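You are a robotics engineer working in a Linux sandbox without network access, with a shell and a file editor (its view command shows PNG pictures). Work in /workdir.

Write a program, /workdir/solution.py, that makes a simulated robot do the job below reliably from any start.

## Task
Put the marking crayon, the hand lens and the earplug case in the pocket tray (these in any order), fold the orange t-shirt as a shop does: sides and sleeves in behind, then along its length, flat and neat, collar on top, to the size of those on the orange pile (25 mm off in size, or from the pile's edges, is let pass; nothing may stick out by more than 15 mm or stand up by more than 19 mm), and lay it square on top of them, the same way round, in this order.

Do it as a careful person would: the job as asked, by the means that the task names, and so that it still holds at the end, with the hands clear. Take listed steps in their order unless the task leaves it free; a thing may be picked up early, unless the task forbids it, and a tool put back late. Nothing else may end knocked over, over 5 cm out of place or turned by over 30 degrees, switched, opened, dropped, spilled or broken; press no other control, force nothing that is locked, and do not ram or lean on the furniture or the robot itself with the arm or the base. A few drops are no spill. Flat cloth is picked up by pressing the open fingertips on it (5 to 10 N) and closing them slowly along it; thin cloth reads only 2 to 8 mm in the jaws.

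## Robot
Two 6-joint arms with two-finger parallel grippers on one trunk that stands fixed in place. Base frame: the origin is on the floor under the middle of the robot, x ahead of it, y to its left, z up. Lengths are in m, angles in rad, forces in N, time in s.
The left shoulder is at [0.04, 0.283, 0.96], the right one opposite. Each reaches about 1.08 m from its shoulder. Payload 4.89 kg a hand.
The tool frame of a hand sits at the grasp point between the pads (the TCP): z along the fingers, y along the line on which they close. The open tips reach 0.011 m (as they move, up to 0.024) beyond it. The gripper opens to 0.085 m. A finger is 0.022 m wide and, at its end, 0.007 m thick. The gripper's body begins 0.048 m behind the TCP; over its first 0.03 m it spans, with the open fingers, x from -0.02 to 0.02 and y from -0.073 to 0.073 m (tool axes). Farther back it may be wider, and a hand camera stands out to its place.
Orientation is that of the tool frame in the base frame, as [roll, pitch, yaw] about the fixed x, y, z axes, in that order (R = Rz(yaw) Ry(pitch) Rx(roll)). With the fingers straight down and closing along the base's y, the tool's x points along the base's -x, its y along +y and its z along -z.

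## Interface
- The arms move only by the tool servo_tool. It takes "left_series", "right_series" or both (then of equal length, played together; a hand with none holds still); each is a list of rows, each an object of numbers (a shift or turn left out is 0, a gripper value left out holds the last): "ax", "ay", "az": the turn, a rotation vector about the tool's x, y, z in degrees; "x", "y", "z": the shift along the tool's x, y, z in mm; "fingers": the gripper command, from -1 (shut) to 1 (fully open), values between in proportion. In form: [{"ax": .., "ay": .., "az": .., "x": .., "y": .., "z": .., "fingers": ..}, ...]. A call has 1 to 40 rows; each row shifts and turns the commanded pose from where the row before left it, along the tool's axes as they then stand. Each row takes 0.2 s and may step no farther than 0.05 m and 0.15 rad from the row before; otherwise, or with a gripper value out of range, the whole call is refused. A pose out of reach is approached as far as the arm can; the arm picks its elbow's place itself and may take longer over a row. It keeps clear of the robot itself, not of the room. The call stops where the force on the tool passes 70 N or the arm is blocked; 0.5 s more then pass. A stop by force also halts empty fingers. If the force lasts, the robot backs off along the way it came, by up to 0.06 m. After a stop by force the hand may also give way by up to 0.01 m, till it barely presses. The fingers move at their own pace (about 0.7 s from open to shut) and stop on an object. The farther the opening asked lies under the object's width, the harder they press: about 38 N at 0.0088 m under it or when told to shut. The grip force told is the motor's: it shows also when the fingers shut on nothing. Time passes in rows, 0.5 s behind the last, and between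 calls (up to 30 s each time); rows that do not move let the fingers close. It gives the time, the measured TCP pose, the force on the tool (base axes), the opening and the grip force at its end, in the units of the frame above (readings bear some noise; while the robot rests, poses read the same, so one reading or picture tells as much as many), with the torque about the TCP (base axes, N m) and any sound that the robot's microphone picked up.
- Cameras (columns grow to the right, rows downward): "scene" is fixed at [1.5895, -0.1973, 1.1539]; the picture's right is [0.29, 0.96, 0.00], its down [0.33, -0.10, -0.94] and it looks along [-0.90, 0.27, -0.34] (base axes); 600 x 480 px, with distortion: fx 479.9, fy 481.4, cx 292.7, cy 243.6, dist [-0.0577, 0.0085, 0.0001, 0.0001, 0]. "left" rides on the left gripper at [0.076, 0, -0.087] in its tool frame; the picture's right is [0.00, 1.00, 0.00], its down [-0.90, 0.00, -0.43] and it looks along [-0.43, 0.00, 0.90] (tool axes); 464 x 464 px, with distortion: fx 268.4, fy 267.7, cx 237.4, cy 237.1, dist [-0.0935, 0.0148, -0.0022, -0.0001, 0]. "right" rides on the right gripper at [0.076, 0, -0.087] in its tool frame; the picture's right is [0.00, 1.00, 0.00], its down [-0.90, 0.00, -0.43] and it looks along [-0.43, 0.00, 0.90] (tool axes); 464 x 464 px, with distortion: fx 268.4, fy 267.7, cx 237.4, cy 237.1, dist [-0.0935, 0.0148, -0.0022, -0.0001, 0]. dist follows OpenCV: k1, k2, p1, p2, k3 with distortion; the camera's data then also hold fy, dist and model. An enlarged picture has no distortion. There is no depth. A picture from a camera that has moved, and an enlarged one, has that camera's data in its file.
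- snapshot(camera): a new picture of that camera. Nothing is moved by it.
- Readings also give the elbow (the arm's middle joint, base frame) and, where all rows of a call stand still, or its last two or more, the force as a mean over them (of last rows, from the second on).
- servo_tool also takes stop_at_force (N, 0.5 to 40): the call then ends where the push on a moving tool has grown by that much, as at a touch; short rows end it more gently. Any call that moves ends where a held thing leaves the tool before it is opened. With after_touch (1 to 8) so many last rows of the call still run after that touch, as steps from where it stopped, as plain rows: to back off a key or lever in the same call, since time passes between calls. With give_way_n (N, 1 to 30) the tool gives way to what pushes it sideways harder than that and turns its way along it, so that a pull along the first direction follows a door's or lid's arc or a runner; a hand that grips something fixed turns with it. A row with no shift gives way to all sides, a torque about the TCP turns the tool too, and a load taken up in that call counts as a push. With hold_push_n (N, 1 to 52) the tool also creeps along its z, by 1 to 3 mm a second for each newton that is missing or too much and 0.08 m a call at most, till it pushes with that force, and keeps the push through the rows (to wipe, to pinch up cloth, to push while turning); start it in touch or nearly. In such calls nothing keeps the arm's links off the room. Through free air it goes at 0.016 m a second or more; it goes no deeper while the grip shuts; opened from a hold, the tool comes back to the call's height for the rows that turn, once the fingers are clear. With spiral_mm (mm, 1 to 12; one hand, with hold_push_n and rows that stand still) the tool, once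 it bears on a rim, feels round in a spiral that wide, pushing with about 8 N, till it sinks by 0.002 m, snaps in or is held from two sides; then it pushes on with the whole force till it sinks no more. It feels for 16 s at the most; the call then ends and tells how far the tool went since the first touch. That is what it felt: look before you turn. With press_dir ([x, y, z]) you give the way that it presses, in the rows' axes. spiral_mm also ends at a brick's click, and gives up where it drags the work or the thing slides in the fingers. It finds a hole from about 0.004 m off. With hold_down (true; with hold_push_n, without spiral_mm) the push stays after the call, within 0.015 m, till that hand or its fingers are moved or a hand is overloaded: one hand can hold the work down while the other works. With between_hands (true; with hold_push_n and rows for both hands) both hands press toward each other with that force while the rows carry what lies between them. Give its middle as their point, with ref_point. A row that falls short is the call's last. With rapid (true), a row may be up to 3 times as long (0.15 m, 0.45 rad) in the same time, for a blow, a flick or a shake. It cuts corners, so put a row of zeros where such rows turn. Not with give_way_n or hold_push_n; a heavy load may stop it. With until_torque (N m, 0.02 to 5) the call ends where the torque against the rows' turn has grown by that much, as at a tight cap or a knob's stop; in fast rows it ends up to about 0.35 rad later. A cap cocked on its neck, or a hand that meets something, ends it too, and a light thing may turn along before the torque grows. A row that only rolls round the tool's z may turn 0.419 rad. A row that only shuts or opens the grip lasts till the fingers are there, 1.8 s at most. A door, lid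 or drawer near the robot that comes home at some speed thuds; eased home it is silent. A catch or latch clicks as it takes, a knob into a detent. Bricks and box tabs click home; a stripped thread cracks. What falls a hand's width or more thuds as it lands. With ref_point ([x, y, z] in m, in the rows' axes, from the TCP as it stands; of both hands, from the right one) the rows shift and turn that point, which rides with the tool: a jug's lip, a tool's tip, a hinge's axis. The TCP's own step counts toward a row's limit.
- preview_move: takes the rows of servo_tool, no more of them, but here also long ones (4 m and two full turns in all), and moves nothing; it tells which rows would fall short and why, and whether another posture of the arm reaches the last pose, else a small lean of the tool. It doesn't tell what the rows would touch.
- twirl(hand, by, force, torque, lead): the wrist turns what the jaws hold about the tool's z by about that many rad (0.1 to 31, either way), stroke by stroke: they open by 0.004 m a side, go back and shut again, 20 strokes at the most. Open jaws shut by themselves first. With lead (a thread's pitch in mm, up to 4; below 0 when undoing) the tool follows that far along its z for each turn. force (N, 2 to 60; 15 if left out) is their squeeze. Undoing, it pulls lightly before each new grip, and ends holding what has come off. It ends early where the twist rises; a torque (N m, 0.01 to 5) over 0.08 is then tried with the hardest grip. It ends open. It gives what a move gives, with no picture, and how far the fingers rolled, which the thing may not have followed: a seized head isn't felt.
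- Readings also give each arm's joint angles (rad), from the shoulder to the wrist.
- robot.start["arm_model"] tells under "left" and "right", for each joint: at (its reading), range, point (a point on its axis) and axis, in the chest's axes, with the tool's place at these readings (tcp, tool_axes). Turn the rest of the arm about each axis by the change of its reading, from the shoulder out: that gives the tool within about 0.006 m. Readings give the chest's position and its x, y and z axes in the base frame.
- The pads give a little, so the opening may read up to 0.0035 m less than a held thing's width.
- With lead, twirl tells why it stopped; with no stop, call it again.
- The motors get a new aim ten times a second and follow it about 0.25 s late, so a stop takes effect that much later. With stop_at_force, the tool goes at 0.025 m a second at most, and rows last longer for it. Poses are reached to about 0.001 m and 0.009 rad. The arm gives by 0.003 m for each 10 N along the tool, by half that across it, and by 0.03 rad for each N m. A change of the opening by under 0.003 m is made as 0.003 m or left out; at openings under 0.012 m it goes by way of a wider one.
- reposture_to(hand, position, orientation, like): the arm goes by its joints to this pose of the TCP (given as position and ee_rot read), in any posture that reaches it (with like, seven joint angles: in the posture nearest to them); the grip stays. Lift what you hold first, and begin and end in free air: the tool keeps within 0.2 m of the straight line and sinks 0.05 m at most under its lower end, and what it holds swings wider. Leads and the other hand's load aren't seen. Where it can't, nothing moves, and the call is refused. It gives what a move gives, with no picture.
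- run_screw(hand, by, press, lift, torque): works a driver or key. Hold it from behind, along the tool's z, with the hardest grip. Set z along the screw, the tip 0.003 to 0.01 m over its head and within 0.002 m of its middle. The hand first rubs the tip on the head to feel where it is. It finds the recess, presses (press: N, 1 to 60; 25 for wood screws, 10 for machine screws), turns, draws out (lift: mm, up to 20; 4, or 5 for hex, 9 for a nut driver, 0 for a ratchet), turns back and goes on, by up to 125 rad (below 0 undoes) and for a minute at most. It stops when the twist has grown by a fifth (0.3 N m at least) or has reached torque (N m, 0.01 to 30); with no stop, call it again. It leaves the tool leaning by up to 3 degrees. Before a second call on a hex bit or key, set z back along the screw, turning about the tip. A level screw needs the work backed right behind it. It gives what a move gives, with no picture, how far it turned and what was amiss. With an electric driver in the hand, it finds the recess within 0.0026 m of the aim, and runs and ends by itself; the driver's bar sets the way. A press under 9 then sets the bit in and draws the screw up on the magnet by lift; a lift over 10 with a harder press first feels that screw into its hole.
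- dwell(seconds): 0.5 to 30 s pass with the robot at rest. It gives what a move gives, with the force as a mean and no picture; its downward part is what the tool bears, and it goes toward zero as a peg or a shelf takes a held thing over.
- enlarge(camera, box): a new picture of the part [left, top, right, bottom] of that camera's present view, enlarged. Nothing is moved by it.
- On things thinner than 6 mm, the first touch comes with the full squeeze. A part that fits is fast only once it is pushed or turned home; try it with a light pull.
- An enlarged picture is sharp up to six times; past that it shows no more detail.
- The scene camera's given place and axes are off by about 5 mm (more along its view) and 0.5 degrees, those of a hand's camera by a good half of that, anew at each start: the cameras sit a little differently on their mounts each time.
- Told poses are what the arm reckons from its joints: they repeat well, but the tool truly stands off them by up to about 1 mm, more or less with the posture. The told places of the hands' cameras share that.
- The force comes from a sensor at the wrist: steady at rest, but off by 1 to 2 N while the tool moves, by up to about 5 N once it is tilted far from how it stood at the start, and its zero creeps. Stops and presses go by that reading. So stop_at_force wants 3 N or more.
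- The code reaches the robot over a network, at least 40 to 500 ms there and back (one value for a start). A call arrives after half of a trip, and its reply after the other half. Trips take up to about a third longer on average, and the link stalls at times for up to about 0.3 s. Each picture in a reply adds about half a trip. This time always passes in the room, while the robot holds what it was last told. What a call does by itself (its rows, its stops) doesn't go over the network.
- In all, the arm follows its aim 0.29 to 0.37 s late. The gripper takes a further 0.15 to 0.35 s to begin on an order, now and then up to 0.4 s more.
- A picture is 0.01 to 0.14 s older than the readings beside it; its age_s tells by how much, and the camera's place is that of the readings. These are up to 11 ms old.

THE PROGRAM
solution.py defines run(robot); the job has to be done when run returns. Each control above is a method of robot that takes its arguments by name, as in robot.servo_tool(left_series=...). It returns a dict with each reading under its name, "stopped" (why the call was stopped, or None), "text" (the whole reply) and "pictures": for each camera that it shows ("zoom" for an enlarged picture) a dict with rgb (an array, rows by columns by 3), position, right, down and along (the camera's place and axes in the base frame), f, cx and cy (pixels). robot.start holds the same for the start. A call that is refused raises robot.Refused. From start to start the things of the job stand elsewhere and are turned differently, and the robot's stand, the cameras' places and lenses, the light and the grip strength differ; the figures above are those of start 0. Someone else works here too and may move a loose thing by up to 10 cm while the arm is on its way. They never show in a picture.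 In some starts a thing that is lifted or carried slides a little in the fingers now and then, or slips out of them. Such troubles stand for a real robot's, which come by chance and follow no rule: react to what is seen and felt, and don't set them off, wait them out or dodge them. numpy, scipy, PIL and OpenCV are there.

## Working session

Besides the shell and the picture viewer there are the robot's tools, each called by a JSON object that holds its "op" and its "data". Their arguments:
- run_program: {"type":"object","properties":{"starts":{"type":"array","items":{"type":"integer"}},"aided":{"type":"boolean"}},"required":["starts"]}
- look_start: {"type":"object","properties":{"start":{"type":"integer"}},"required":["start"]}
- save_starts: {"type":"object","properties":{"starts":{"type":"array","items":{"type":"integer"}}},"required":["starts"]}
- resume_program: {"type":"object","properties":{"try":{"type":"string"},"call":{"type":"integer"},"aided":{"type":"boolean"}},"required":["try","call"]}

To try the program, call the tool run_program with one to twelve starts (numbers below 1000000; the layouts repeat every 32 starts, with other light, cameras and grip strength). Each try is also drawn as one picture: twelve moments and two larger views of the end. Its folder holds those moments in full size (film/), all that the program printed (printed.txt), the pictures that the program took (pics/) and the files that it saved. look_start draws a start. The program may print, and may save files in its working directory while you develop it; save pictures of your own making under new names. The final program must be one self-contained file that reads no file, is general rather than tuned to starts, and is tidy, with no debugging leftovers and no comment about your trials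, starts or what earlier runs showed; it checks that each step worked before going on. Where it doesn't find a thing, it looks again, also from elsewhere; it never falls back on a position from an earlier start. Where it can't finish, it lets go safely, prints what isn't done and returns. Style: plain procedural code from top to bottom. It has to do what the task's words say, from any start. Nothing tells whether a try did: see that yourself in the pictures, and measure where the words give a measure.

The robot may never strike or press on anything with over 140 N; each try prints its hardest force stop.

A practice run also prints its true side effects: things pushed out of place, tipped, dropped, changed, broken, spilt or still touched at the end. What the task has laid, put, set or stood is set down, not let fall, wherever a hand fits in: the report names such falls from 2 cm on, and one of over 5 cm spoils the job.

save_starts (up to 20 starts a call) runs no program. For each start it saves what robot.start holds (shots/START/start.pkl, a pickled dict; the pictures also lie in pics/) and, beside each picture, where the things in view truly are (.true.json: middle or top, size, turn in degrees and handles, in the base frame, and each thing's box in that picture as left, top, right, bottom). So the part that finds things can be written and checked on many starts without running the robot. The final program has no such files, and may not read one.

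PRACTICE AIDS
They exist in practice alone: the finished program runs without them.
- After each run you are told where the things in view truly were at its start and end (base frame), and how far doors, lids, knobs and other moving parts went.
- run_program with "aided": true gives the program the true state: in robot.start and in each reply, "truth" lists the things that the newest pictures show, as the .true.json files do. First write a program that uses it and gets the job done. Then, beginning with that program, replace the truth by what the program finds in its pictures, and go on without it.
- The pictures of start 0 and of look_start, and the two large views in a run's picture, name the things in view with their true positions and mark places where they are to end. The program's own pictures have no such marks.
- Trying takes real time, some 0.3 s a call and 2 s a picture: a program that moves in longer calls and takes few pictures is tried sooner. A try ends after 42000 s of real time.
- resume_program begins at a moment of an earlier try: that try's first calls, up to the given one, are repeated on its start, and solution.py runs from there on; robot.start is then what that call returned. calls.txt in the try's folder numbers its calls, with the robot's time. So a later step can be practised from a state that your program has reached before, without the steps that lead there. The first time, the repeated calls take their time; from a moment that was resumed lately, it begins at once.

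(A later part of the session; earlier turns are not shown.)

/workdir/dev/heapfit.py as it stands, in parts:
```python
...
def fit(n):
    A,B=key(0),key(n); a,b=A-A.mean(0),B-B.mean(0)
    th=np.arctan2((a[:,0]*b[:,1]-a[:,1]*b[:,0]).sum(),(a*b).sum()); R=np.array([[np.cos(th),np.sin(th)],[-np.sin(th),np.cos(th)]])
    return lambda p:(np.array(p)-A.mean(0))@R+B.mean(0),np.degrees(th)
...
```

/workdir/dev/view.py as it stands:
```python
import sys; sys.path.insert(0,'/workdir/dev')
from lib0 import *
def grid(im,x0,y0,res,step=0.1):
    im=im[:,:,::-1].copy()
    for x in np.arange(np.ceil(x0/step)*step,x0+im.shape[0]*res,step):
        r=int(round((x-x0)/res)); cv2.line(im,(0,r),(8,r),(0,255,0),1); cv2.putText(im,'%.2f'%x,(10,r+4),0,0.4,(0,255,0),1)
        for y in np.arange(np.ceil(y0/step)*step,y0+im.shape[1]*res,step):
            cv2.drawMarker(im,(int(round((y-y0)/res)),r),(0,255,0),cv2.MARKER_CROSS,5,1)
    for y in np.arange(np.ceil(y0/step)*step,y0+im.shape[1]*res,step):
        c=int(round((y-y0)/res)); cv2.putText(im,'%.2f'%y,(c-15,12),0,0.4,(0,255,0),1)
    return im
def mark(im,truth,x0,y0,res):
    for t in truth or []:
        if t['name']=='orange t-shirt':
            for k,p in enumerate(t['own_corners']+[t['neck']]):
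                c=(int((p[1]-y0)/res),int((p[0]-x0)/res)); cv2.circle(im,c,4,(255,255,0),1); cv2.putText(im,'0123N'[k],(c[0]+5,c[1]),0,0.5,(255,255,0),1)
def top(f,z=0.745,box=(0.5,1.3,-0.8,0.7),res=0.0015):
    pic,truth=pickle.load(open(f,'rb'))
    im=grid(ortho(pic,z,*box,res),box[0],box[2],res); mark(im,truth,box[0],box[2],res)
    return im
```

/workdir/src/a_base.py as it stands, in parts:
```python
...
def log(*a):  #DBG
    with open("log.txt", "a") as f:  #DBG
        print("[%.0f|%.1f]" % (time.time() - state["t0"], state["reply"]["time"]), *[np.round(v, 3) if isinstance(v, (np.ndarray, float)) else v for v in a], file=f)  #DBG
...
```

View /workdir/tmp/o.png

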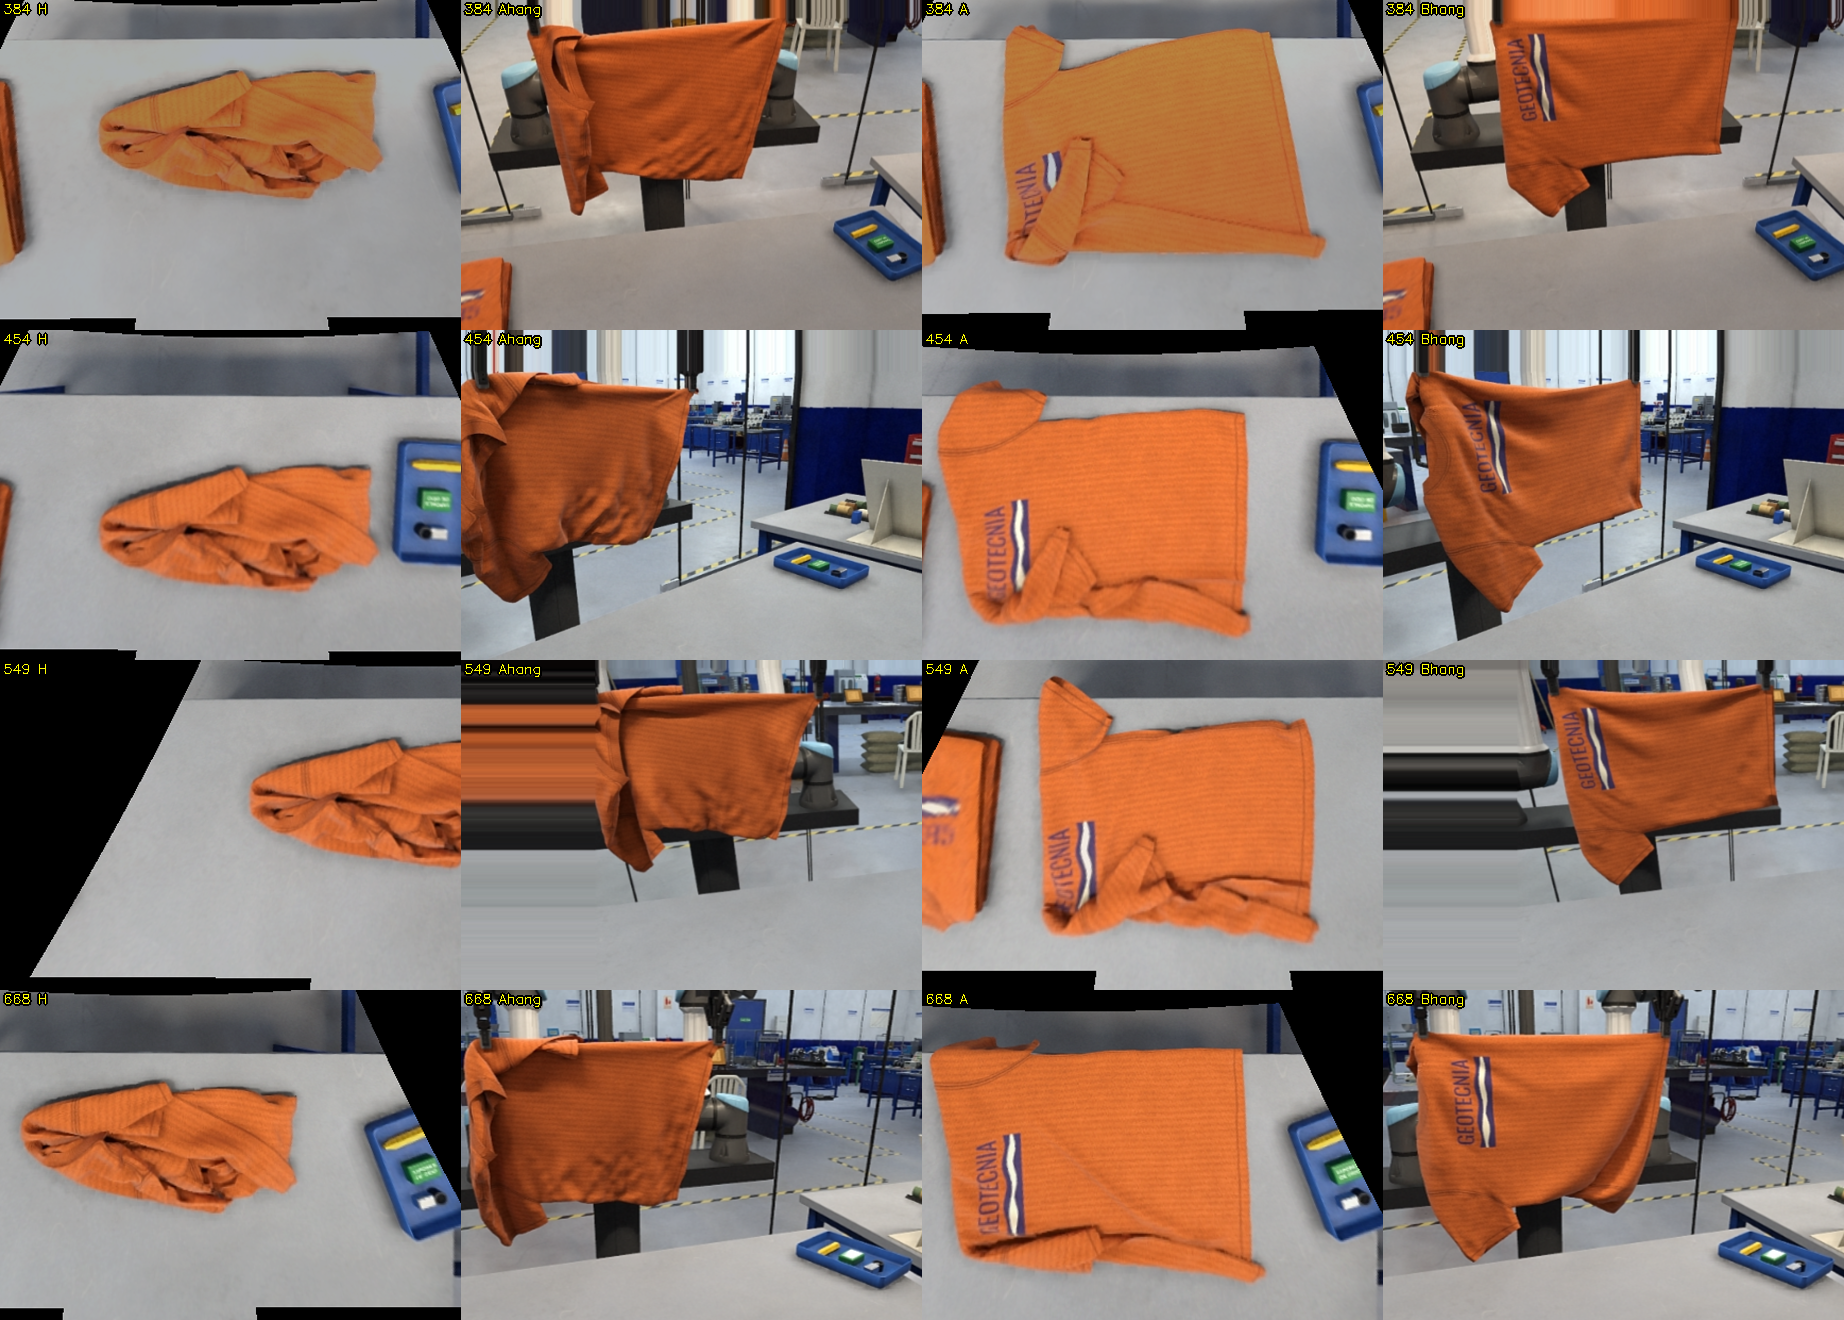

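```bash
cd /workdir; ls runs/010_start0 | head -40 | tr '\n' ' '; grep -n "def open_heap" -A28 src/x1.py | head -60; grep -n "def spread_heap" -A26 src/d_cloth_old.py; for d in runs/010_start* runs/012_start*; do echo $d $(head -1 $d/log.txt | cut -c1-200); done; python3 dev/sheet.py 010 tmp/o1.png A all 170 6;  python3 dev/sheet.py 012 tmp/o2.png A all 170 6; python3 -c "
import cv2,numpy as np
cv2.imwrite('tmp/o.png',np.vstack([cv2.imread('tmp/o1.png'),cv2.imread('tmp/o2.png')]))"
```

```text
A.png B.png C.png D.png E.png calls.txt film film.png log.txt p001_c1hang_scene.pkl p002_c1laid_scene.pkl p003_A_left.pkl p004_A_right.pkl p005_A_scene.pkl p006_c2hang_scene.pkl p007_c2mid_scene.pkl p008_c2laid_scene.pkl p009_B_left.pkl p010_B_right.pkl p011_B_scene.pkl p012_c3top_scene.pkl p013_c3laid_scene.pkl p014_C_left.pkl p015_C_right.pkl p016_C_scene.pkl p017_c4hang_scene.pkl p018_c4mid_scene.pkl p019_c4laid_scene.pkl p020_D_left.pkl p021_D_right.pkl p022_D_scene.pkl p023_c5mid_scene.pkl p024_c5laid_scene.pkl p025_E_right.pkl p026_E_scene.pkl pics printed.txt solution.py 173:def spread_heap():
174-    """Lifts the heap by a shoulder and the hem corner of that side, and draws it flat over the table's edge."""
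175-    state["tag"] = "H"  #DBG
176-    points = look_at_shirt(0.01)["points"]
177-    middle = points.mean(0)
178-    axis = heading(np.linalg.svd(points - middle, full_matrices=False)[2][0]) % 180
179-    local = turned(points - middle, -axis)
180-    along = local[:, 0].min() + 0.117
181-    shoulder = middle + turned([along, local[np.abs(local[:, 0] - along) < 0.006, 1].max() - 0.034], axis)
182-    reach = local @ unit(-35)
183-    corner = middle + turned(local[reach > reach.max() - 0.025].mean(0), axis)
184-    corner = corner + turned(V["corner"], axis)  #DBG
185-    hold = pinch((corner, shoulder), (axis - 180 + V["cyaw"], axis), (0.003, 0.02), (0.028, 0.04), press=0)
186-    if not hold:
187-        return
188-    edge, y = state["edge"], tray_side() - 0.045 - 0.262
189-    hold["twist"] = np.array([-180.0 + V["cyaw"], 0.0])
190-    carry(hold, [stage(hold["stage"][:2], 0.16, hold["stage"][3]), stage((edge + 0.04, y), 0.49), stage((edge - 0.13, y), 0.44)], 0.048, 0.252)
191-    pull_taut(hold, 0.01, 6)
192-    film("Ahang")  #DBG
193-    y = tray_side() - 0.045 - hold["half"]
194-    carry(hold, [stage((edge - 0.12, y), 0.1), stage((edge + 0.02, y), 0.05), stage((edge + 0.27, y), 0.025), stage((edge + 0.405, y), 0.008)], 0.048)
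195-    let_go(np.array([0.005, 0.0]))
196-
197-
198-def fold_sides(shirt):
199-    """Hangs the shirt from its near fold line, so that this side falls behind, and lays it down over its far side."""
runs/010_start0 [0|0.0] 0 {'fling': 0, 'gap': 0.04, 'press': 7, 'low': 0, 'air': True, 'cyaw': 0, 'ch': 0.07}
runs/010_start128 [0|0.0] 4 {'fling': 0, 'gap': 0.04, 'press': 10, 'low': 0, 'air': True, 'cyaw': 0, 'ch': 0.13}
runs/010_start160 [0|0.0] 5 {'fling': 1, 'gap': 0.06, 'press': 7, 'low': 0, 'air': True, 'cyaw': 0, 'ch': 0.13}
runs/010_start192 [0|0.0] 6 {'fling': 0, 'gap': 0.04, 'press': 7, 'low': 1, 'air': True, 'cyaw': 90, 'ch': 0.13}
runs/010_start224 [0|0.0] 7 {'fling': 1, 'gap': 0.04, 'press': 10, 'low': 1, 'air': True, 'cyaw': 90, 'ch': 0.13}
runs/010_start256 [0|0.0] 8 {'fling': 0, 'gap': 0.06, 'press': 7, 'low': 0, 'air': False, 'cyaw': 0, 'ch': 0.07}
runs/010_start288 [0|0.0] 9 {'fling': 1, 'gap': 0.04, 'press': 7, 'low': 0, 'air': False, 'cyaw': 0, 'ch': 0.07}
runs/010_start32 [0|0.0] 1 {'fling': 1, 'gap': 0.04, 'press': 10, 'low': 0, 'air': True, 'cyaw': 0, 'ch': 0.07}
runs/010_start320 [0|0.0] 10 {'fling': 0, 'gap': 0.04, 'press': 10, 'low': 1, 'air': False, 'cyaw': 90, 'ch': 0.07}
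runs/010_start352 [0|0.0] 11 {'fling': 1, 'gap': 0.06, 'press': 7, 'low': 1, 'air': False, 'cyaw': 90, 'ch': 0.07}
runs/010_start64 [0|0.0] 2 {'fling': 0, 'gap': 0.06, 'press': 7, 'low': 1, 'air': True, 'cyaw': 90, 'ch': 0.07}
runs/010_start96 [0|0.0] 3 {'fling': 1, 'gap': 0.04, 'press': 7, 'low': 1, 'air': True, 'cyaw': 90, 'ch': 0.07}
runs/012_start0 [0|0.0] 0 {'corner': (0, 0), 'cyaw': 0, 'drag': 0.0, 'turn': 0.265, 'twist': 0, 'gap': 0.04, 'down': False, 'skim': True}
runs/012_start101 [0|0.0] 3 {'corner': (0, 0), 'cyaw': 0, 'drag': 0.06, 'turn': 0.265, 'twist': -30, 'gap': 0.055, 'down': True, 'skim': True}
runs/012_start135 [0|0.0] 4 {'corner': (0.004, -0.004), 'cyaw': 0, 'drag': 0.06, 'turn': 0.265, 'twist': 0, 'gap': 0.04, 'down': False, 'skim': True}
runs/012_start169 [0|0.0] 5 {'corner': (0, 0), 'cyaw': -35, 'drag': 0.06, 'turn': 0.265, 'twist': -30, 'gap': 0.04, 'down': False, 'skim': False}
runs/012_start202 [0|0.0] 6 {'corner': (0, 0), 'cyaw': 0, 'drag': 0.0, 'turn': 0.295, 'twist': 0, 'gap': 0.055, 'down': False, 'skim': True}
runs/012_start235 [0|0.0] 7 {'corner': (0.004, -0.004), 'cyaw': 0, 'drag': 0.0, 'turn': 0.295, 'twist': -30, 'gap': 0.055, 'down': True, 'skim': True}
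runs/012_start268 [0|0.0] 8 {'corner': (0, 0), 'cyaw': -35, 'drag': 0.0, 'turn': 0.295, 'twist': 0, 'gap': 0.04, 'down': False, 'skim': True}
runs/012_start301 [0|0.0] 9 {'corner': (0, 0), 'cyaw': 0, 'drag': 0.06, 'turn': 0.295, 'twist': -30, 'gap': 0.04, 'down': False, 'skim': False}
runs/012_start33 [0|0.0] 1 {'corner': (0.004, -0.004), 'cyaw': 0, 'drag': 0.0, 'turn': 0.265, 'twist': -30, 'gap': 0.04, 'down': False, 'skim': False}
runs/012_start334 [0|0.0] 10 {'corner': (0.004, -0.004), 'cyaw': 0, 'drag': 0.06, 'turn': 0.295, 'twist': 0, 'gap': 0.055, 'down': False, 'skim': True}
runs/012_start367 [0|0.0] 11 {'corner': (0, 0), 'cyaw': -35, 'drag': 0.06, 'turn': 0.295, 'twist': -30, 'gap': 0.055, 'down': True, 'skim': True}
runs/012_start66 [0|0.0] 2 {'corner': (0, 0), 'cyaw': -35, 'drag': 0.0, 'turn': 0.265, 'twist': 0, 'gap': 0.055, 'down': False, 'skim': True}
```

View /workdir/tmp/o.png

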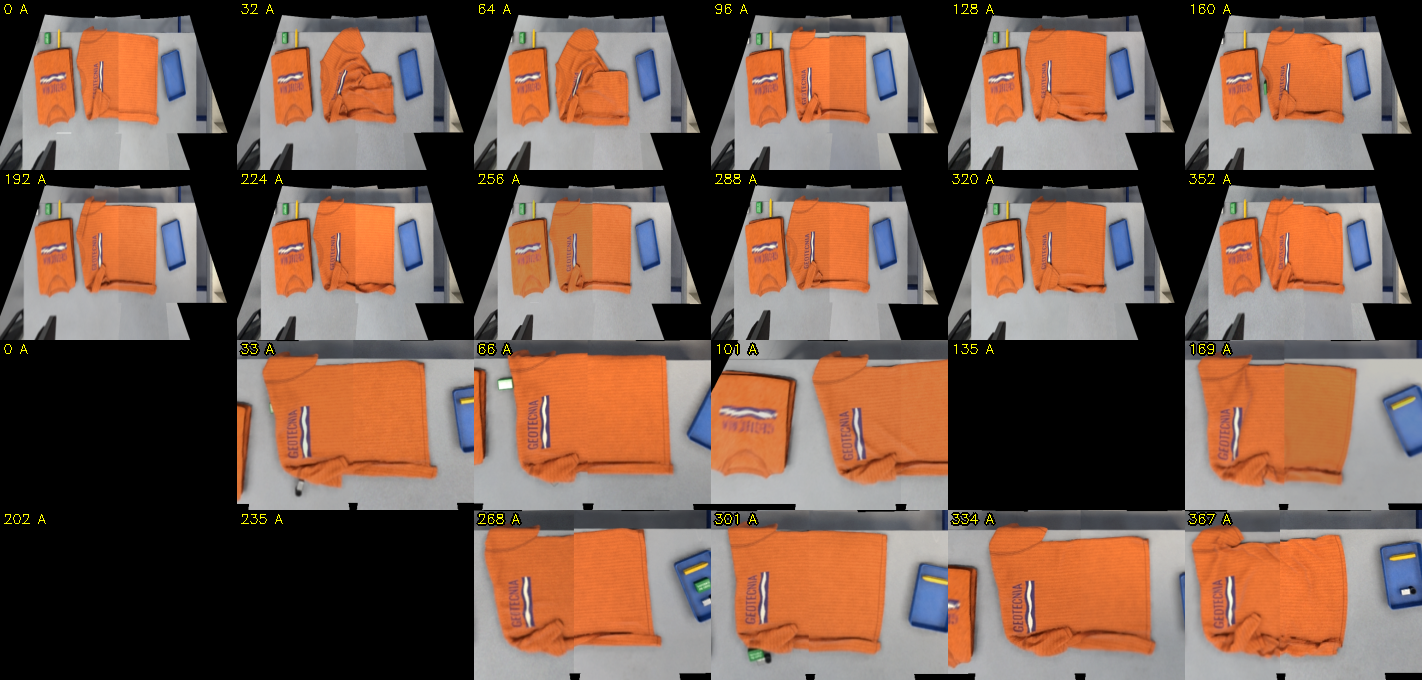

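```bash
cd /workdir; grep -n -E "c1|def " src/x1.py | head -30; sed -n '/^def cycle1/,/^def /p' src/x1.py | head -40; for s in 288 352 160 0 320; do grep -E "c1|\] A " runs/010_start$s/log.txt | cut -c1-300; done; cat dev/big.py; python3 dev/big.py tmp/o.png 4 010_288:A 010_352:A 010_320:A 010_0:A 010_288:c1hang 010_352:c1hang 010_320:c1hang 010_0:c1hang
```

```text
3:def tips_at(hand, xy, height, yaw, lean=(0.0, 0.0), gap=0.0, toward=None):
20:def square_to_jaws(hand, xy, yaw):
25:def pinch(spots, yaws, gap=0.04, press=7, thick=0.005):
42:def let_go(outward, wipe=0.02):
48:def survey(tag, yc=-0.05):
63:def edge_line(points, outward, low, high):
73:def ends_of(points, normal, offset, inset):
80:def run(robot):
107:    film("c1hang")
109:    film("c1laid")
122:    def go(path, step=0.048, **kw):
161:        def P(c, z, turn, lean=0):
[767|49.2] c1hang l [0.439 0.245 1.199] F[0.5, -3.5, -0.4] g4.9/38 | r [ 0.439 -0.278  1.2  ] F[0.0, 3.9, -1.4] g4.9/38 [[0.445, 0.277, 1.174], [0.376, 0.24, 0.789], [0.378, -0.278, 0.666], [0.394, -0.168, 1.099]] [0.468, -0.376, 1.012] 1.194
[1018|54.9] c1laid l [0.997 0.245 0.774] F[-1.1, -0.5, 1.2] g4.3/37 | r [ 0.998 -0.28   0.774] F[-1.0, 0.8, 2.4] g4.3/38 [[1.008, 0.276, 0.751], [0.609, 0.26, 0.747], [0.549, -0.264, 0.648], [0.909, -0.165, 0.76]] [0.832, -0.387, 0.744] 0.772
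[1213|65.6] A l [0.66  0.151 1.22 ] F[-0.2, -0.3, -0.5] g85.3/0 | r [ 0.66  -0.25   1.219] F[0.3, 0.3, -0.6] g84.8/0 [[0.997, 0.27, 0.742], [0.61, 0.26, 0.748], [0.548, -0.265, 0.648], [0.906, -0.162, 0.76]] [0.829, -0.389, 0.742] 0.777
[543|43.4] c1hang l [0.44  0.244 1.201] F[0.5, -4.7, -0.6] g5.0/32 | r [ 0.439 -0.28   1.201] F[0.1, 4.7, -0.4] g5.0/33 [[0.449, 0.274, 1.175], [0.44, 0.213, 1.125], [0.475, -0.091, 0.709], [0.405, -0.164, 1.112]] [0.462, -0.338, 0.989] 1.199
[794|49.3] c1laid l [0.997 0.245 0.773] F[0.4, -4.7, 0.9] g5.0/33 | r [ 0.998 -0.28   0.775] F[-2.1, 3.5, 5.2] g5.0/33 [[1.009, 0.276, 0.749], [0.656, 0.23, 0.746], [0.569, -0.251, 0.653], [0.913, -0.164, 0.76]] [0.837, -0.381, 0.744] 0.779
[985|59.9] A l [0.658 0.15  1.219] F[-0.6, 0.2, -0.2] g85.1/0 | r [ 0.66 -0.25  1.22] F[-0.7, 0.5, 0.6] g85.1/0 [[0.996, 0.273, 0.745], [0.656, 0.231, 0.746], [0.573, -0.252, 0.653], [0.913, -0.158, 0.76]] [0.834, -0.382, 0.742] 0.779
[695|44.4] c1hang l [0.439 0.242 1.199] F[0.0, -0.9, -1.0] g4.9/36 | r [ 0.441 -0.28   1.2  ] F[-0.1, 1.2, -0.4] g4.3/37 [[0.449, 0.272, 1.174], [0.456, 0.228, 1.126], [0.456, -0.094, 0.702], [0.388, -0.192, 1.079]] [0.46, -0.337, 0.99] 1.195
[915|49.8] c1laid l [0.998 0.247 0.773] F[-0.6, -1.2, 0.3] g4.9/36 | r [ 0.998 -0.28   0.774] F[-1.8, 0.9, 2.8] g4.3/37 [[1.011, 0.276, 0.751], [0.668, 0.249, 0.742], [0.547, -0.247, 0.65], [0.894, -0.182, 0.761]] [0.82, -0.339, 0.742] 0.774
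[1086|60.1] A l [0.66  0.152 1.22 ] F[-1.1, -0.1, 0.4] g85.3/0 | r [ 0.661 -0.247  1.22 ] F[-0.5, 0.2, -0.4] g85.3/0 [[0.99, 0.273, 0.748], [0.668, 0.249, 0.742], [0.545, -0.248, 0.65], [0.892, -0.18, 0.761]] [0.816, -0.339, 0.742] 0.779
[699|44.2] c1hang l [0.441 0.244 1.2  ] F[0.2, -1.0, -0.6] g4.5/37 | r [ 0.44  -0.282  1.199] F[0.1, 1.1, -0.1] g4.5/38 [[0.444, 0.279, 1.177], [0.376, 0.252, 0.785], [0.369, -0.273, 0.655], [0.398, -0.198, 1.074]] [0.474, -0.332, 0.986] 1.194
[902|49.5] c1laid l [0.996 0.247 0.774] F[-1.2, -0.8, 1.2] g4.5/38 | r [ 0.996 -0.281  0.774] F[-1.5, 0.3, 3.5] g4.5/38 [[1.003, 0.281, 0.751], [0.608, 0.264, 0.75], [0.547, -0.265, 0.646], [0.89, -0.186, 0.761]] [0.809, -0.317, 0.742] 0.771
[1028|58.8] A l [0.66  0.149 1.22 ] F[0.3, 0.1, -1.3] g85.1/0 | r [ 0.66  -0.252  1.22 ] F[-0.5, -0.6, 0.1] g84.3/0 [[0.997, 0.272, 0.742], [0.61, 0.264, 0.75], [0.55, -0.265, 0.645], [0.886, -0.185, 0.761]] [0.805, -0.318, 0.742] 0.779
[546|42.6] c1hang l [0.44  0.244 1.2  ] F[0.1, -0.7, -0.6] g4.8/27 | r [ 0.442 -0.279  1.201] F[-0.2, 0.6, -0.6] g4.4/27 [[0.449, 0.276, 1.176], [0.481, 0.257, 0.78], [0.501, -0.264, 0.645], [0.394, -0.179, 1.097]] [0.506, -0.309, 0.984] 1.195
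[792|48.7] c1laid l [0.996 0.243 0.772] F[0.5, -0.1, -0.5] g4.8/27 | r [ 0.998 -0.282  0.774] F[-1.3, 0.0, 2.5] g4.4/27 [[1.009, 0.275, 0.751], [0.612, 0.268, 0.742], [0.543, -0.263, 0.643], [0.907, -0.173, 0.761]] [0.804, -0.313, 0.742] 0.771
[961|58.8] A l [0.661 0.15  1.219] F[0.7, 0.2, -0.7] g85.2/0 | r [ 0.661 -0.251  1.219] F[-0.1, -0.5, -0.1] g84.8/0 [[0.992, 0.271, 0.75], [0.612, 0.268, 0.742], [0.544, -0.263, 0.643], [0.906, -0.171, 0.76]] [0.801, -0.313, 0.742] 0.776
"""python3 dev/big.py out.png cols run_start:tag ... gridded ortho of survey pngs with truth marks"""
import sys,glob,pickle,cv2,numpy as np
sys.path.insert(0,'/workdir/dev'); from view import *
ims=[]
for a in sys.argv[3:]:
    d,t=a.split(':'); d='/workdir/runs/'+d.replace('_','_start')
    fs=[f for f in sorted(glob.glob(f'{d}/p*_{t}_*.pkl')) if 'scene' not in f]
    y0=-0.45 if t[0]!='E' else -0.9
    box=(0.54,1.2,y0,y0+0.8); res=0.0016; z=0.746 if t[0]!='E' else 0.79
    pics=[pickle.load(open(f,'rb')) for f in fs]
    o=[ortho(p[0],z,*box,res) for p in pics]
    im=o[-1].copy()
    if len(o)>1: im[:,250:]=o[-2][:,250:]
    im=grid(im,box[0],box[2],res); mark(im,pics[-1][1],box[0],box[2],res)
    cv2.putText(im,a,(200,im.shape[0]-8),0,0.6,(0,255,255),2); ims.append(im)
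c=int(sys.argv[2])
while len(ims)%c: ims.append(ims[0]*0)
cv2.imwrite(sys.argv[1],np.vstack([np.hstack(ims[i:i+c]) for i in range(0,len(ims),c)]))Traceback (most recent call last):
  File "/workdir/dev/big.py", line 12, in <module>
    im=o[-1].copy()
       ~^^^^
IndexError: list index out of range
```

View /workdir/tmp/o.png

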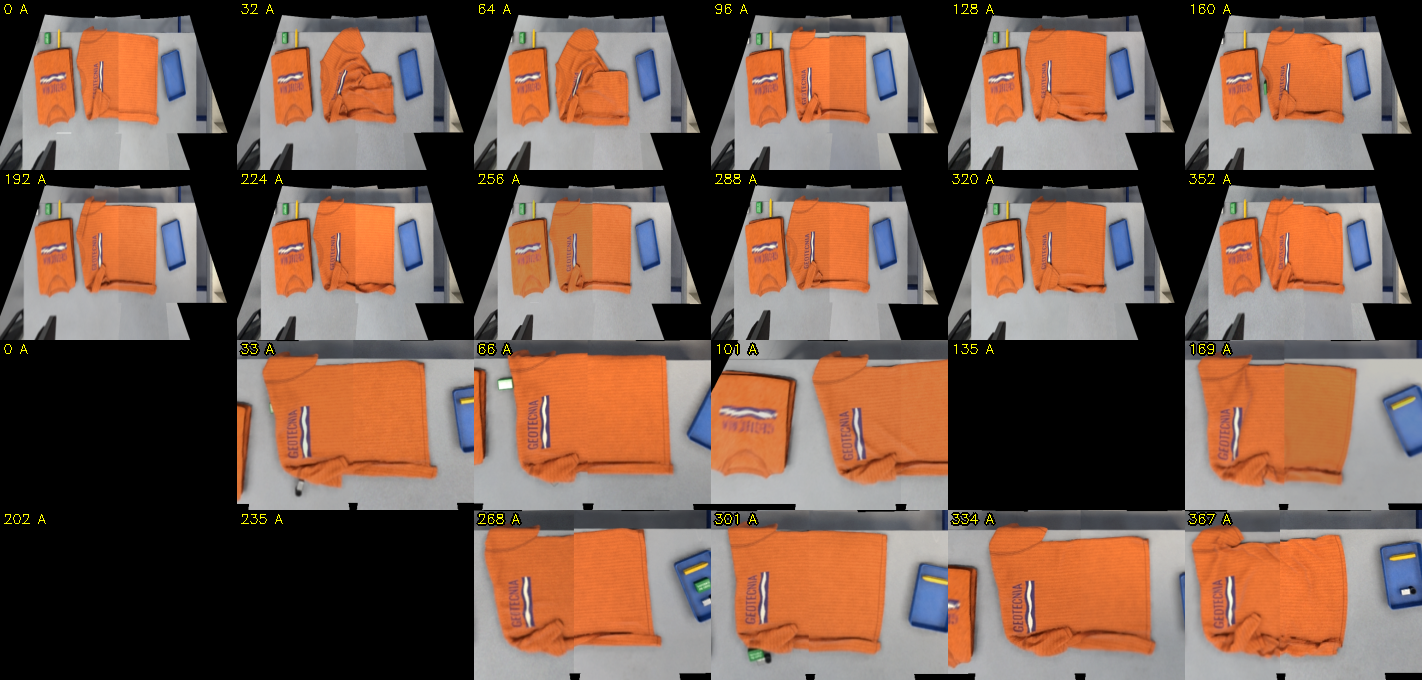

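```bash
cd /workdir; sed -n 80,112p src/x1.py; python3 dev/big.py tmp/o1.png 4 010_288:A 010_352:A 010_320:A 010_0:A; python3 dev/sheet.py 010 tmp/o2.png c1hang 288,352,320,0 357 4; python3 -c "
import cv2,numpy as np
a,b=cv2.imread('tmp/o1.png'),cv2.imread('tmp/o2.png'); b=cv2.resize(b,(a.shape[1],357))
cv2.imwrite('tmp/o.png',np.vstack([a,b]))"
```

```text
def run(robot):
    from scipy import stats as _s; globals()["stats"] = _s
    state.update(robot=robot, reply=robot.start, t0=time.time())
    state["aim"] = {h: measured(h) for h in HANDS}
    v = int(os.getcwd().split("start")[-1]) // 32
    V = [dict(fling=i % 2, gap=(0.04, 0.04, 0.06)[i % 3], press=(7, 10, 7)[i % 3], low=(i // 2) % 2, air=i < 8, cyaw=(0, 90)[(i // 2) % 2], ch=(0.07, 0.13)[(i // 4) % 2]) for i in range(12)][v]
    log(v, V)
    state["pile"] = pile = dict(centre=np.array([0.846, -0.548]), length=0.372, width=0.286, heading=5.0)
    # clear items
    for k, (xy, yaw) in enumerate([((0.669, -0.332), 5), ((0.82, -0.288), -13), ((0.999, -0.247), -11)]):
        p = tips_at("right", xy, 0.004, yaw, gap=0.03, toward=yaw)
        travel({"right": at_height(p, 0.81)}, {"right": 0.06}); move({"right": [p]}); set_gaps({"right": 0.01})
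        q = tips_at("right", (0.61, -0.52 - 0.09 * k), 0.005, 0, gap=0.03)
        move({"right": [at_height(p, 0.86), at_height(q, 0.86), q]}, 0.11, rapid=True); set_gaps({"right": 0.06})
    # cycle 1
    Y = dict(left=-90, right=90)
    poses = dict(left=make_pose((0.803, 0.255), 0.7655, -90), right=make_pose((0.715, -0.14), 0.782, 90))
    travel({h: at_height(p, 0.85) for h, p in poses.items()}, {h: 0.04 for h in poses})
    for t in (state["robot"].snapshot(camera="right").get("truth") or []):
        if t["name"].startswith("folded") and "centre" in t:
            pile.update(centre=np.array(t["centre"][:2]), heading=wrap(t["yaw"] + 90, 180)); log(pile)
    move({h: [p] for h, p in poses.items()}, 0.025)
    set_gaps({h: 0 for h in poses})
    play({h: [at_height(where(h), where(h)[2] + d) for d in (0.008, 0.018, 0.019, 0.02, 0.021, 0.022)] for h in poses}, {h: [0, 0, 0.0034, 0.0034, 0, 0] for h in poses})
    log("held", st())
    ys = dict(left=0.245, right=-0.28)
    move({h: [at_height(poses[h], 0.92), make_pose((0.62, ys[h]), 1.26, Y[h]), make_pose((0.44, ys[h]), 1.2, Y[h])] for h in HANDS})
    film("c1hang")
    move({h: [make_pose((0.45, ys[h]), 0.86, Y[h]), make_pose((0.6, ys[h]), 0.81, Y[h]), tips_at(h, (0.85, ys[h]), 0.025, Y[h], toward=0), tips_at(h, (1.0, ys[h]), 0.008, Y[h], toward=0)] for h in HANDS})
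    film("c1laid")
    let_go({h: unit(0) for h in HANDS}, 0.005)
    pts = survey("A")
    # cycle 2: near tuck
```

View /workdir/tmp/o.png

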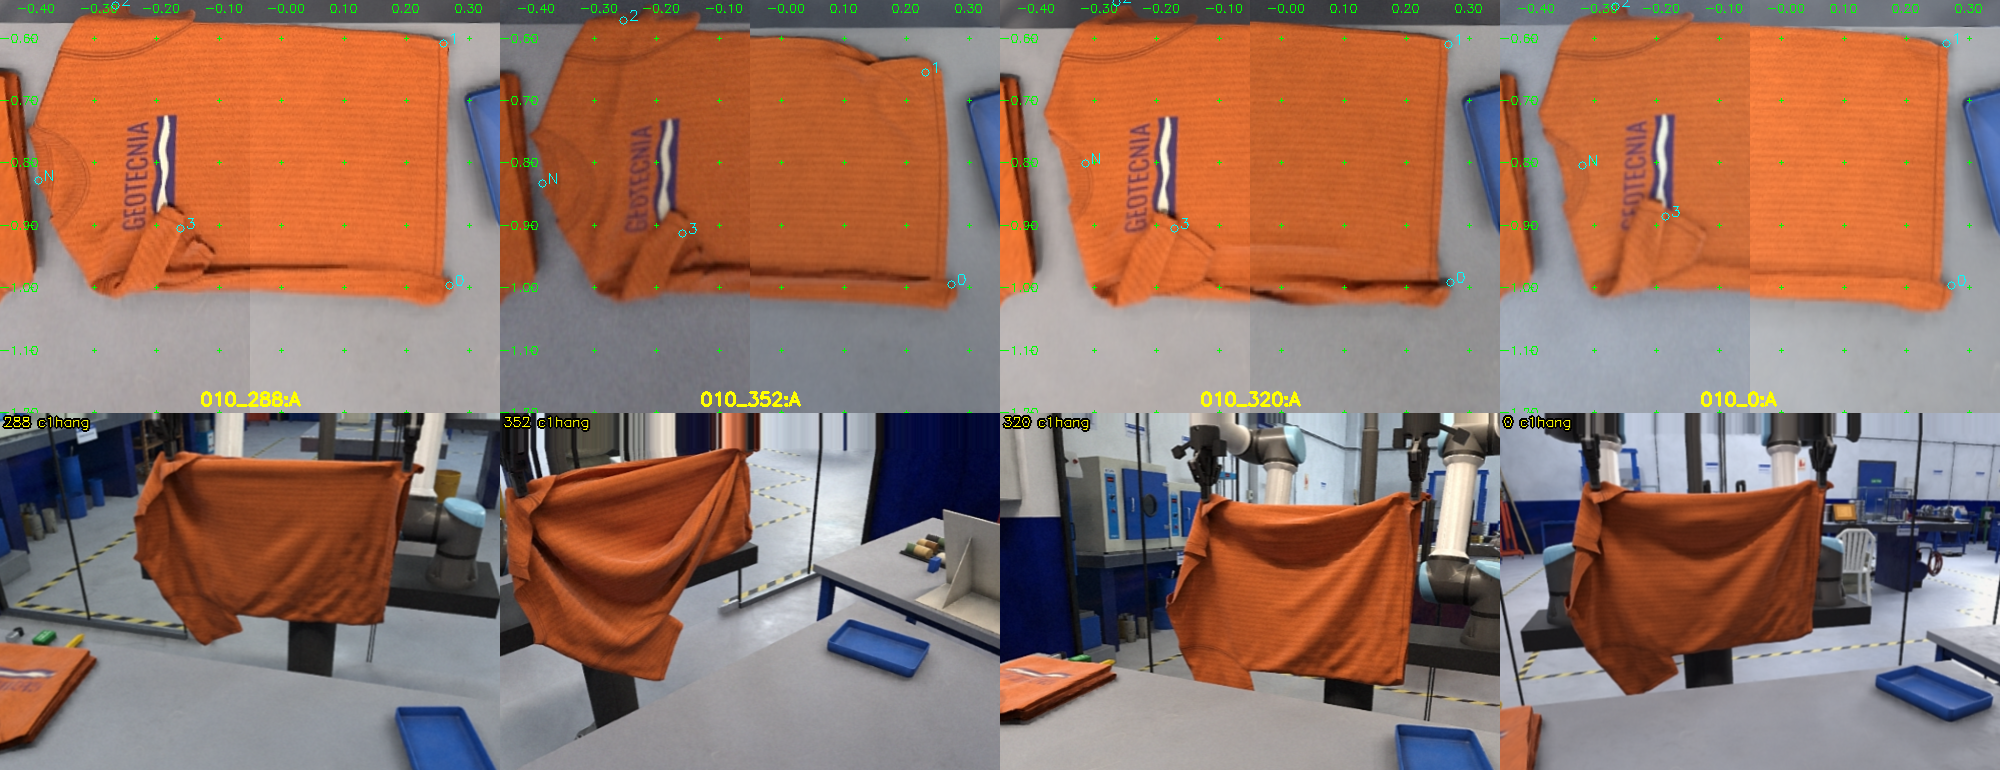

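```bash
cd /workdir; for s in 33 66 268 301 334 169; do grep -E "pinch|held|taut|Ahang|\] A " runs/012_start$s/log.txt | awk '/\] A /{print; exit} {print}' | cut -c1-300; done;  python3 - <<'E'
import sys,numpy as np; sys.path.insert(0,'/workdir/dev')
from heapfit import fit,T
import re,glob
# pinch spots expressed in layout-0 heap coordinates
for d in sorted(glob.glob('/workdir/runs/01[23]_start*')):
    n=int(d.split('start')[-1])%32
    l=[l for l in open(d+'/log.txt') if '] pinch' in l]
    if not l: continue
    P=np.array(eval(re.search(r'pinch (\[\[.*?\]\])',l[0]).group(1)))
    f=fit(n)[0]; o=f([(0,0),(1,0),(0,1)]); M=np.array([o[1]-o[0],o[2]-o[0]])
    print(d[-14:],np.round((P-o[0])@np.linalg.inv(M),3).tolist())
E
python3 dev/big.py tmp/o1.png 4 012_33:A 012_66:A 012_301:A 012_334:A; python3 dev/sheet.py 012 tmp/o2.png Ahang 33,66,301,334 357 4; python3 -c "
import cv2,numpy as np
a,b=cv2.imread('tmp/o1.png'),cv2.imread('tmp/o2.png'); b=cv2.resize(b,(a.shape[1],357))
cv2.imwrite('tmp/o.png',cv2.resize(np.vstack([a,b]),None,fx=.8,fy=.8,interpolation=cv2.INTER_AREA))"
```

```text
[452|235.8] pinch [[ 0.855  0.313]
[713|245.9] held l [0.855 0.313 0.788] F[0.4, 1.0, -0.8] g3.1/44 | r [ 0.734 -0.075  0.804] F[0.1, 0.5, -0.8] g7.9/43
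[988|251.7] taut 0.504 9.15
[995|251.7] Ahang l [0.452 0.292 1.204] F[0.5, -8.8, -1.1] g3.1/44 | r [ 0.452 -0.206  1.204] F[0.1, 9.5, -0.7] g7.7/44 [[0.45, 0.313, 1.183], [0.37, 0.194, 0.793], [0.371, -0.246, 0.688], [0.444, -0.061, 1.207]] [0.492, -0.222, 1.0] 1.208
[1356|263.9] A l [0.66 0.19 1.22] F[0.0, 0.6, -0.9] g85.2/0 | r [ 0.66  -0.208  1.22 ] F[0.1, 0.3, -0.2] g85.2/0 [[0.976, 0.301, 0.743], [0.596, 0.245, 0.753], [0.557, -0.275, 0.676], [0.968, -0.053, 0.771]] [0.81, -0.208, 0.742] 0.782
[436|216.6] pinch [[ 0.936  0.265]
[714|227.6] held l [0.936 0.265 0.787] F[0.2, 0.1, -0.7] g4.5/7 | r [ 0.765 -0.1    0.803] F[-0.5, -0.6, -0.2] g7.6/25
[984|233.8] taut 0.504 2.6
[988|233.8] Ahang l [0.452 0.286 1.204] F[-0.4, -3.0, -0.6] g4.5/8 | r [ 0.45  -0.216  1.204] F[-0.3, 2.2, -0.5] g6.4/22 [[0.447, 0.302, 1.18], [0.352, 0.24, 0.769], [0.368, -0.255, 0.651], [0.419, -0.075, 1.185]] [0.487, -0.209, 0.979] 1.201
[1319|246.2] A l [0.66  0.179 1.219] F[-0.8, 0.0, 0.1] g85.1/0 | r [ 0.66  -0.217  1.221] F[-0.8, 0.4, -0.3] g85.1/0 [[0.963, 0.293, 0.743], [0.567, 0.267, 0.727], [0.549, -0.267, 0.64], [0.961, -0.069, 0.766]] [0.792, -0.197, 0.742] 0.777
[454|168.4] pinch [[ 0.832  0.246]
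[787|181.2] held l [0.832 0.246 0.788] F[-0.4, 0.5, 0.0] g3.2/45 | r [ 0.724 -0.138  0.802] F[1.0, -0.2, -1.0] g8.3/45
[1018|186.2] taut 0.504 12.9
[1031|186.2] Ahang l [0.452 0.232 1.205] F[0.6, -12.5, 0.3] g3.6/45 | r [ 0.449 -0.265  1.203] F[0.9, 13.3, -0.5] g8.3/45 [[0.45, 0.248, 1.174], [0.41, 0.147, 0.787], [0.363, -0.285, 0.685], [0.405, -0.139, 1.165]] [0.484, -0.295, 0.995] 1.203
[1411|200.4] A l [0.66  0.132 1.217] F[0.5, -0.4, 0.8] g85.3/0 | r [ 0.659 -0.268  1.219] F[0.3, 0.1, 0.2] g85.3/0 [[0.973, 0.252, 0.742], [0.588, 0.183, 0.751], [0.561, -0.333, 0.667], [0.947, -0.122, 0.76]] [0.803, -0.281, 0.742] 0.773
[434|210.8] pinch [[ 0.83   0.265]
[619|220.8] held l [0.83  0.264 0.787] F[-0.9, -0.1, -0.7] g3.2/40 | r [ 0.725 -0.122  0.803] F[-0.7, -0.1, -0.6] g7.2/28
[837|225.7] taut 0.504 8.95
[845|225.7] Ahang l [0.454 0.229 1.205] F[-0.1, -8.6, -1.6] g3.2/39 | r [ 0.452 -0.271  1.204] F[0.1, 9.3, -1.6] g6.8/27 [[0.444, 0.254, 1.173], [0.365, 0.173, 0.786], [0.364, -0.299, 0.669], [0.421, -0.127, 1.184]] [0.493, -0.271, 0.996] 1.203
[1237|238.7] A l [0.664 0.125 1.219] F[-1.6, 0.4, -0.4] g85.2/0 | r [ 0.661 -0.275  1.22 ] F[-0.3, -0.2, 0.4] g85.2/0 [[0.986, 0.187, 0.745], [0.597, 0.21, 0.748], [0.551, -0.321, 0.655], [0.964, -0.13, 0.758]] [0.811, -0.251, 0.742] 0.776
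[180|93.9] pinch [[ 0.806  0.356]
[347|104.5] held l [0.806 0.357 0.788] F[-0.9, 0.2, -0.3] g2.3/22 | r [ 0.71  -0.038  0.804] F[0.2, 0.0, -0.4] g9.5/22
[450|108.6] taut 0.504 7.85
[454|108.6] Ahang l [0.452 0.35  1.203] F[-0.7, -7.4, -0.1] g2.3/22 | r [ 0.454 -0.149  1.204] F[0.5, 8.3, -0.9] g9.1/22 [[0.429, 0.35, 1.18], [0.387, 0.247, 0.784], [0.365, -0.181, 0.688], [0.44, -0.007, 1.206]] [0.481, -0.172, 0.997] 1.208
[892|121.6] A l [0.66  0.251 1.217] F[-0.3, 0.2, 0.0] g84.7/0 | r [ 0.66  -0.149  1.219] F[-0.8, 0.3, 0.1] g85.1/0 [[0.992, 0.325, 0.742], [0.613, 0.294, 0.753], [0.56, -0.214, 0.681], [0.967, -0.003, 0.772]] [0.818, -0.167, 0.742] 0.781
[597|297.0] pinch [[ 0.859  0.249]
[881|309.1] held l [0.859 0.249 0.788] F[-0.2, 0.2, 0.3] g2.9/44 | r [ 0.75  -0.132  0.804] F[-0.1, 0.7, -1.4] g8.3/31
[1076|313.8] taut 0.504 13.05
[1090|313.8] Ahang l [0.449 0.226 1.203] F[0.7, -12.6, -0.7] g2.9/44 | r [ 0.452 -0.274  1.204] F[-0.7, 13.5, -1.3] g8.1/29 [[0.455, 0.243, 1.164], [0.434, 0.173, 0.777], [0.373, -0.296, 0.668], [0.416, -0.133, 1.184]] [0.483, -0.275, 0.99] 1.203
[1455|328.2] A l [0.659 0.128 1.219] F[0.3, -0.3, -0.9] g85.3/0 | r [ 0.661 -0.273  1.22 ] F[0.5, -0.5, -0.9] g85.3/0 [[0.996, 0.142, 0.747], [0.624, 0.193, 0.749], [0.551, -0.319, 0.665], [0.948, -0.142, 0.762]] [0.811, -0.26, 0.742] 0.782Traceback (most recent call last):
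  File "<stdin>", line 9, in <module>
AttributeError: 'NoneType' object has no attribute 'group'
```

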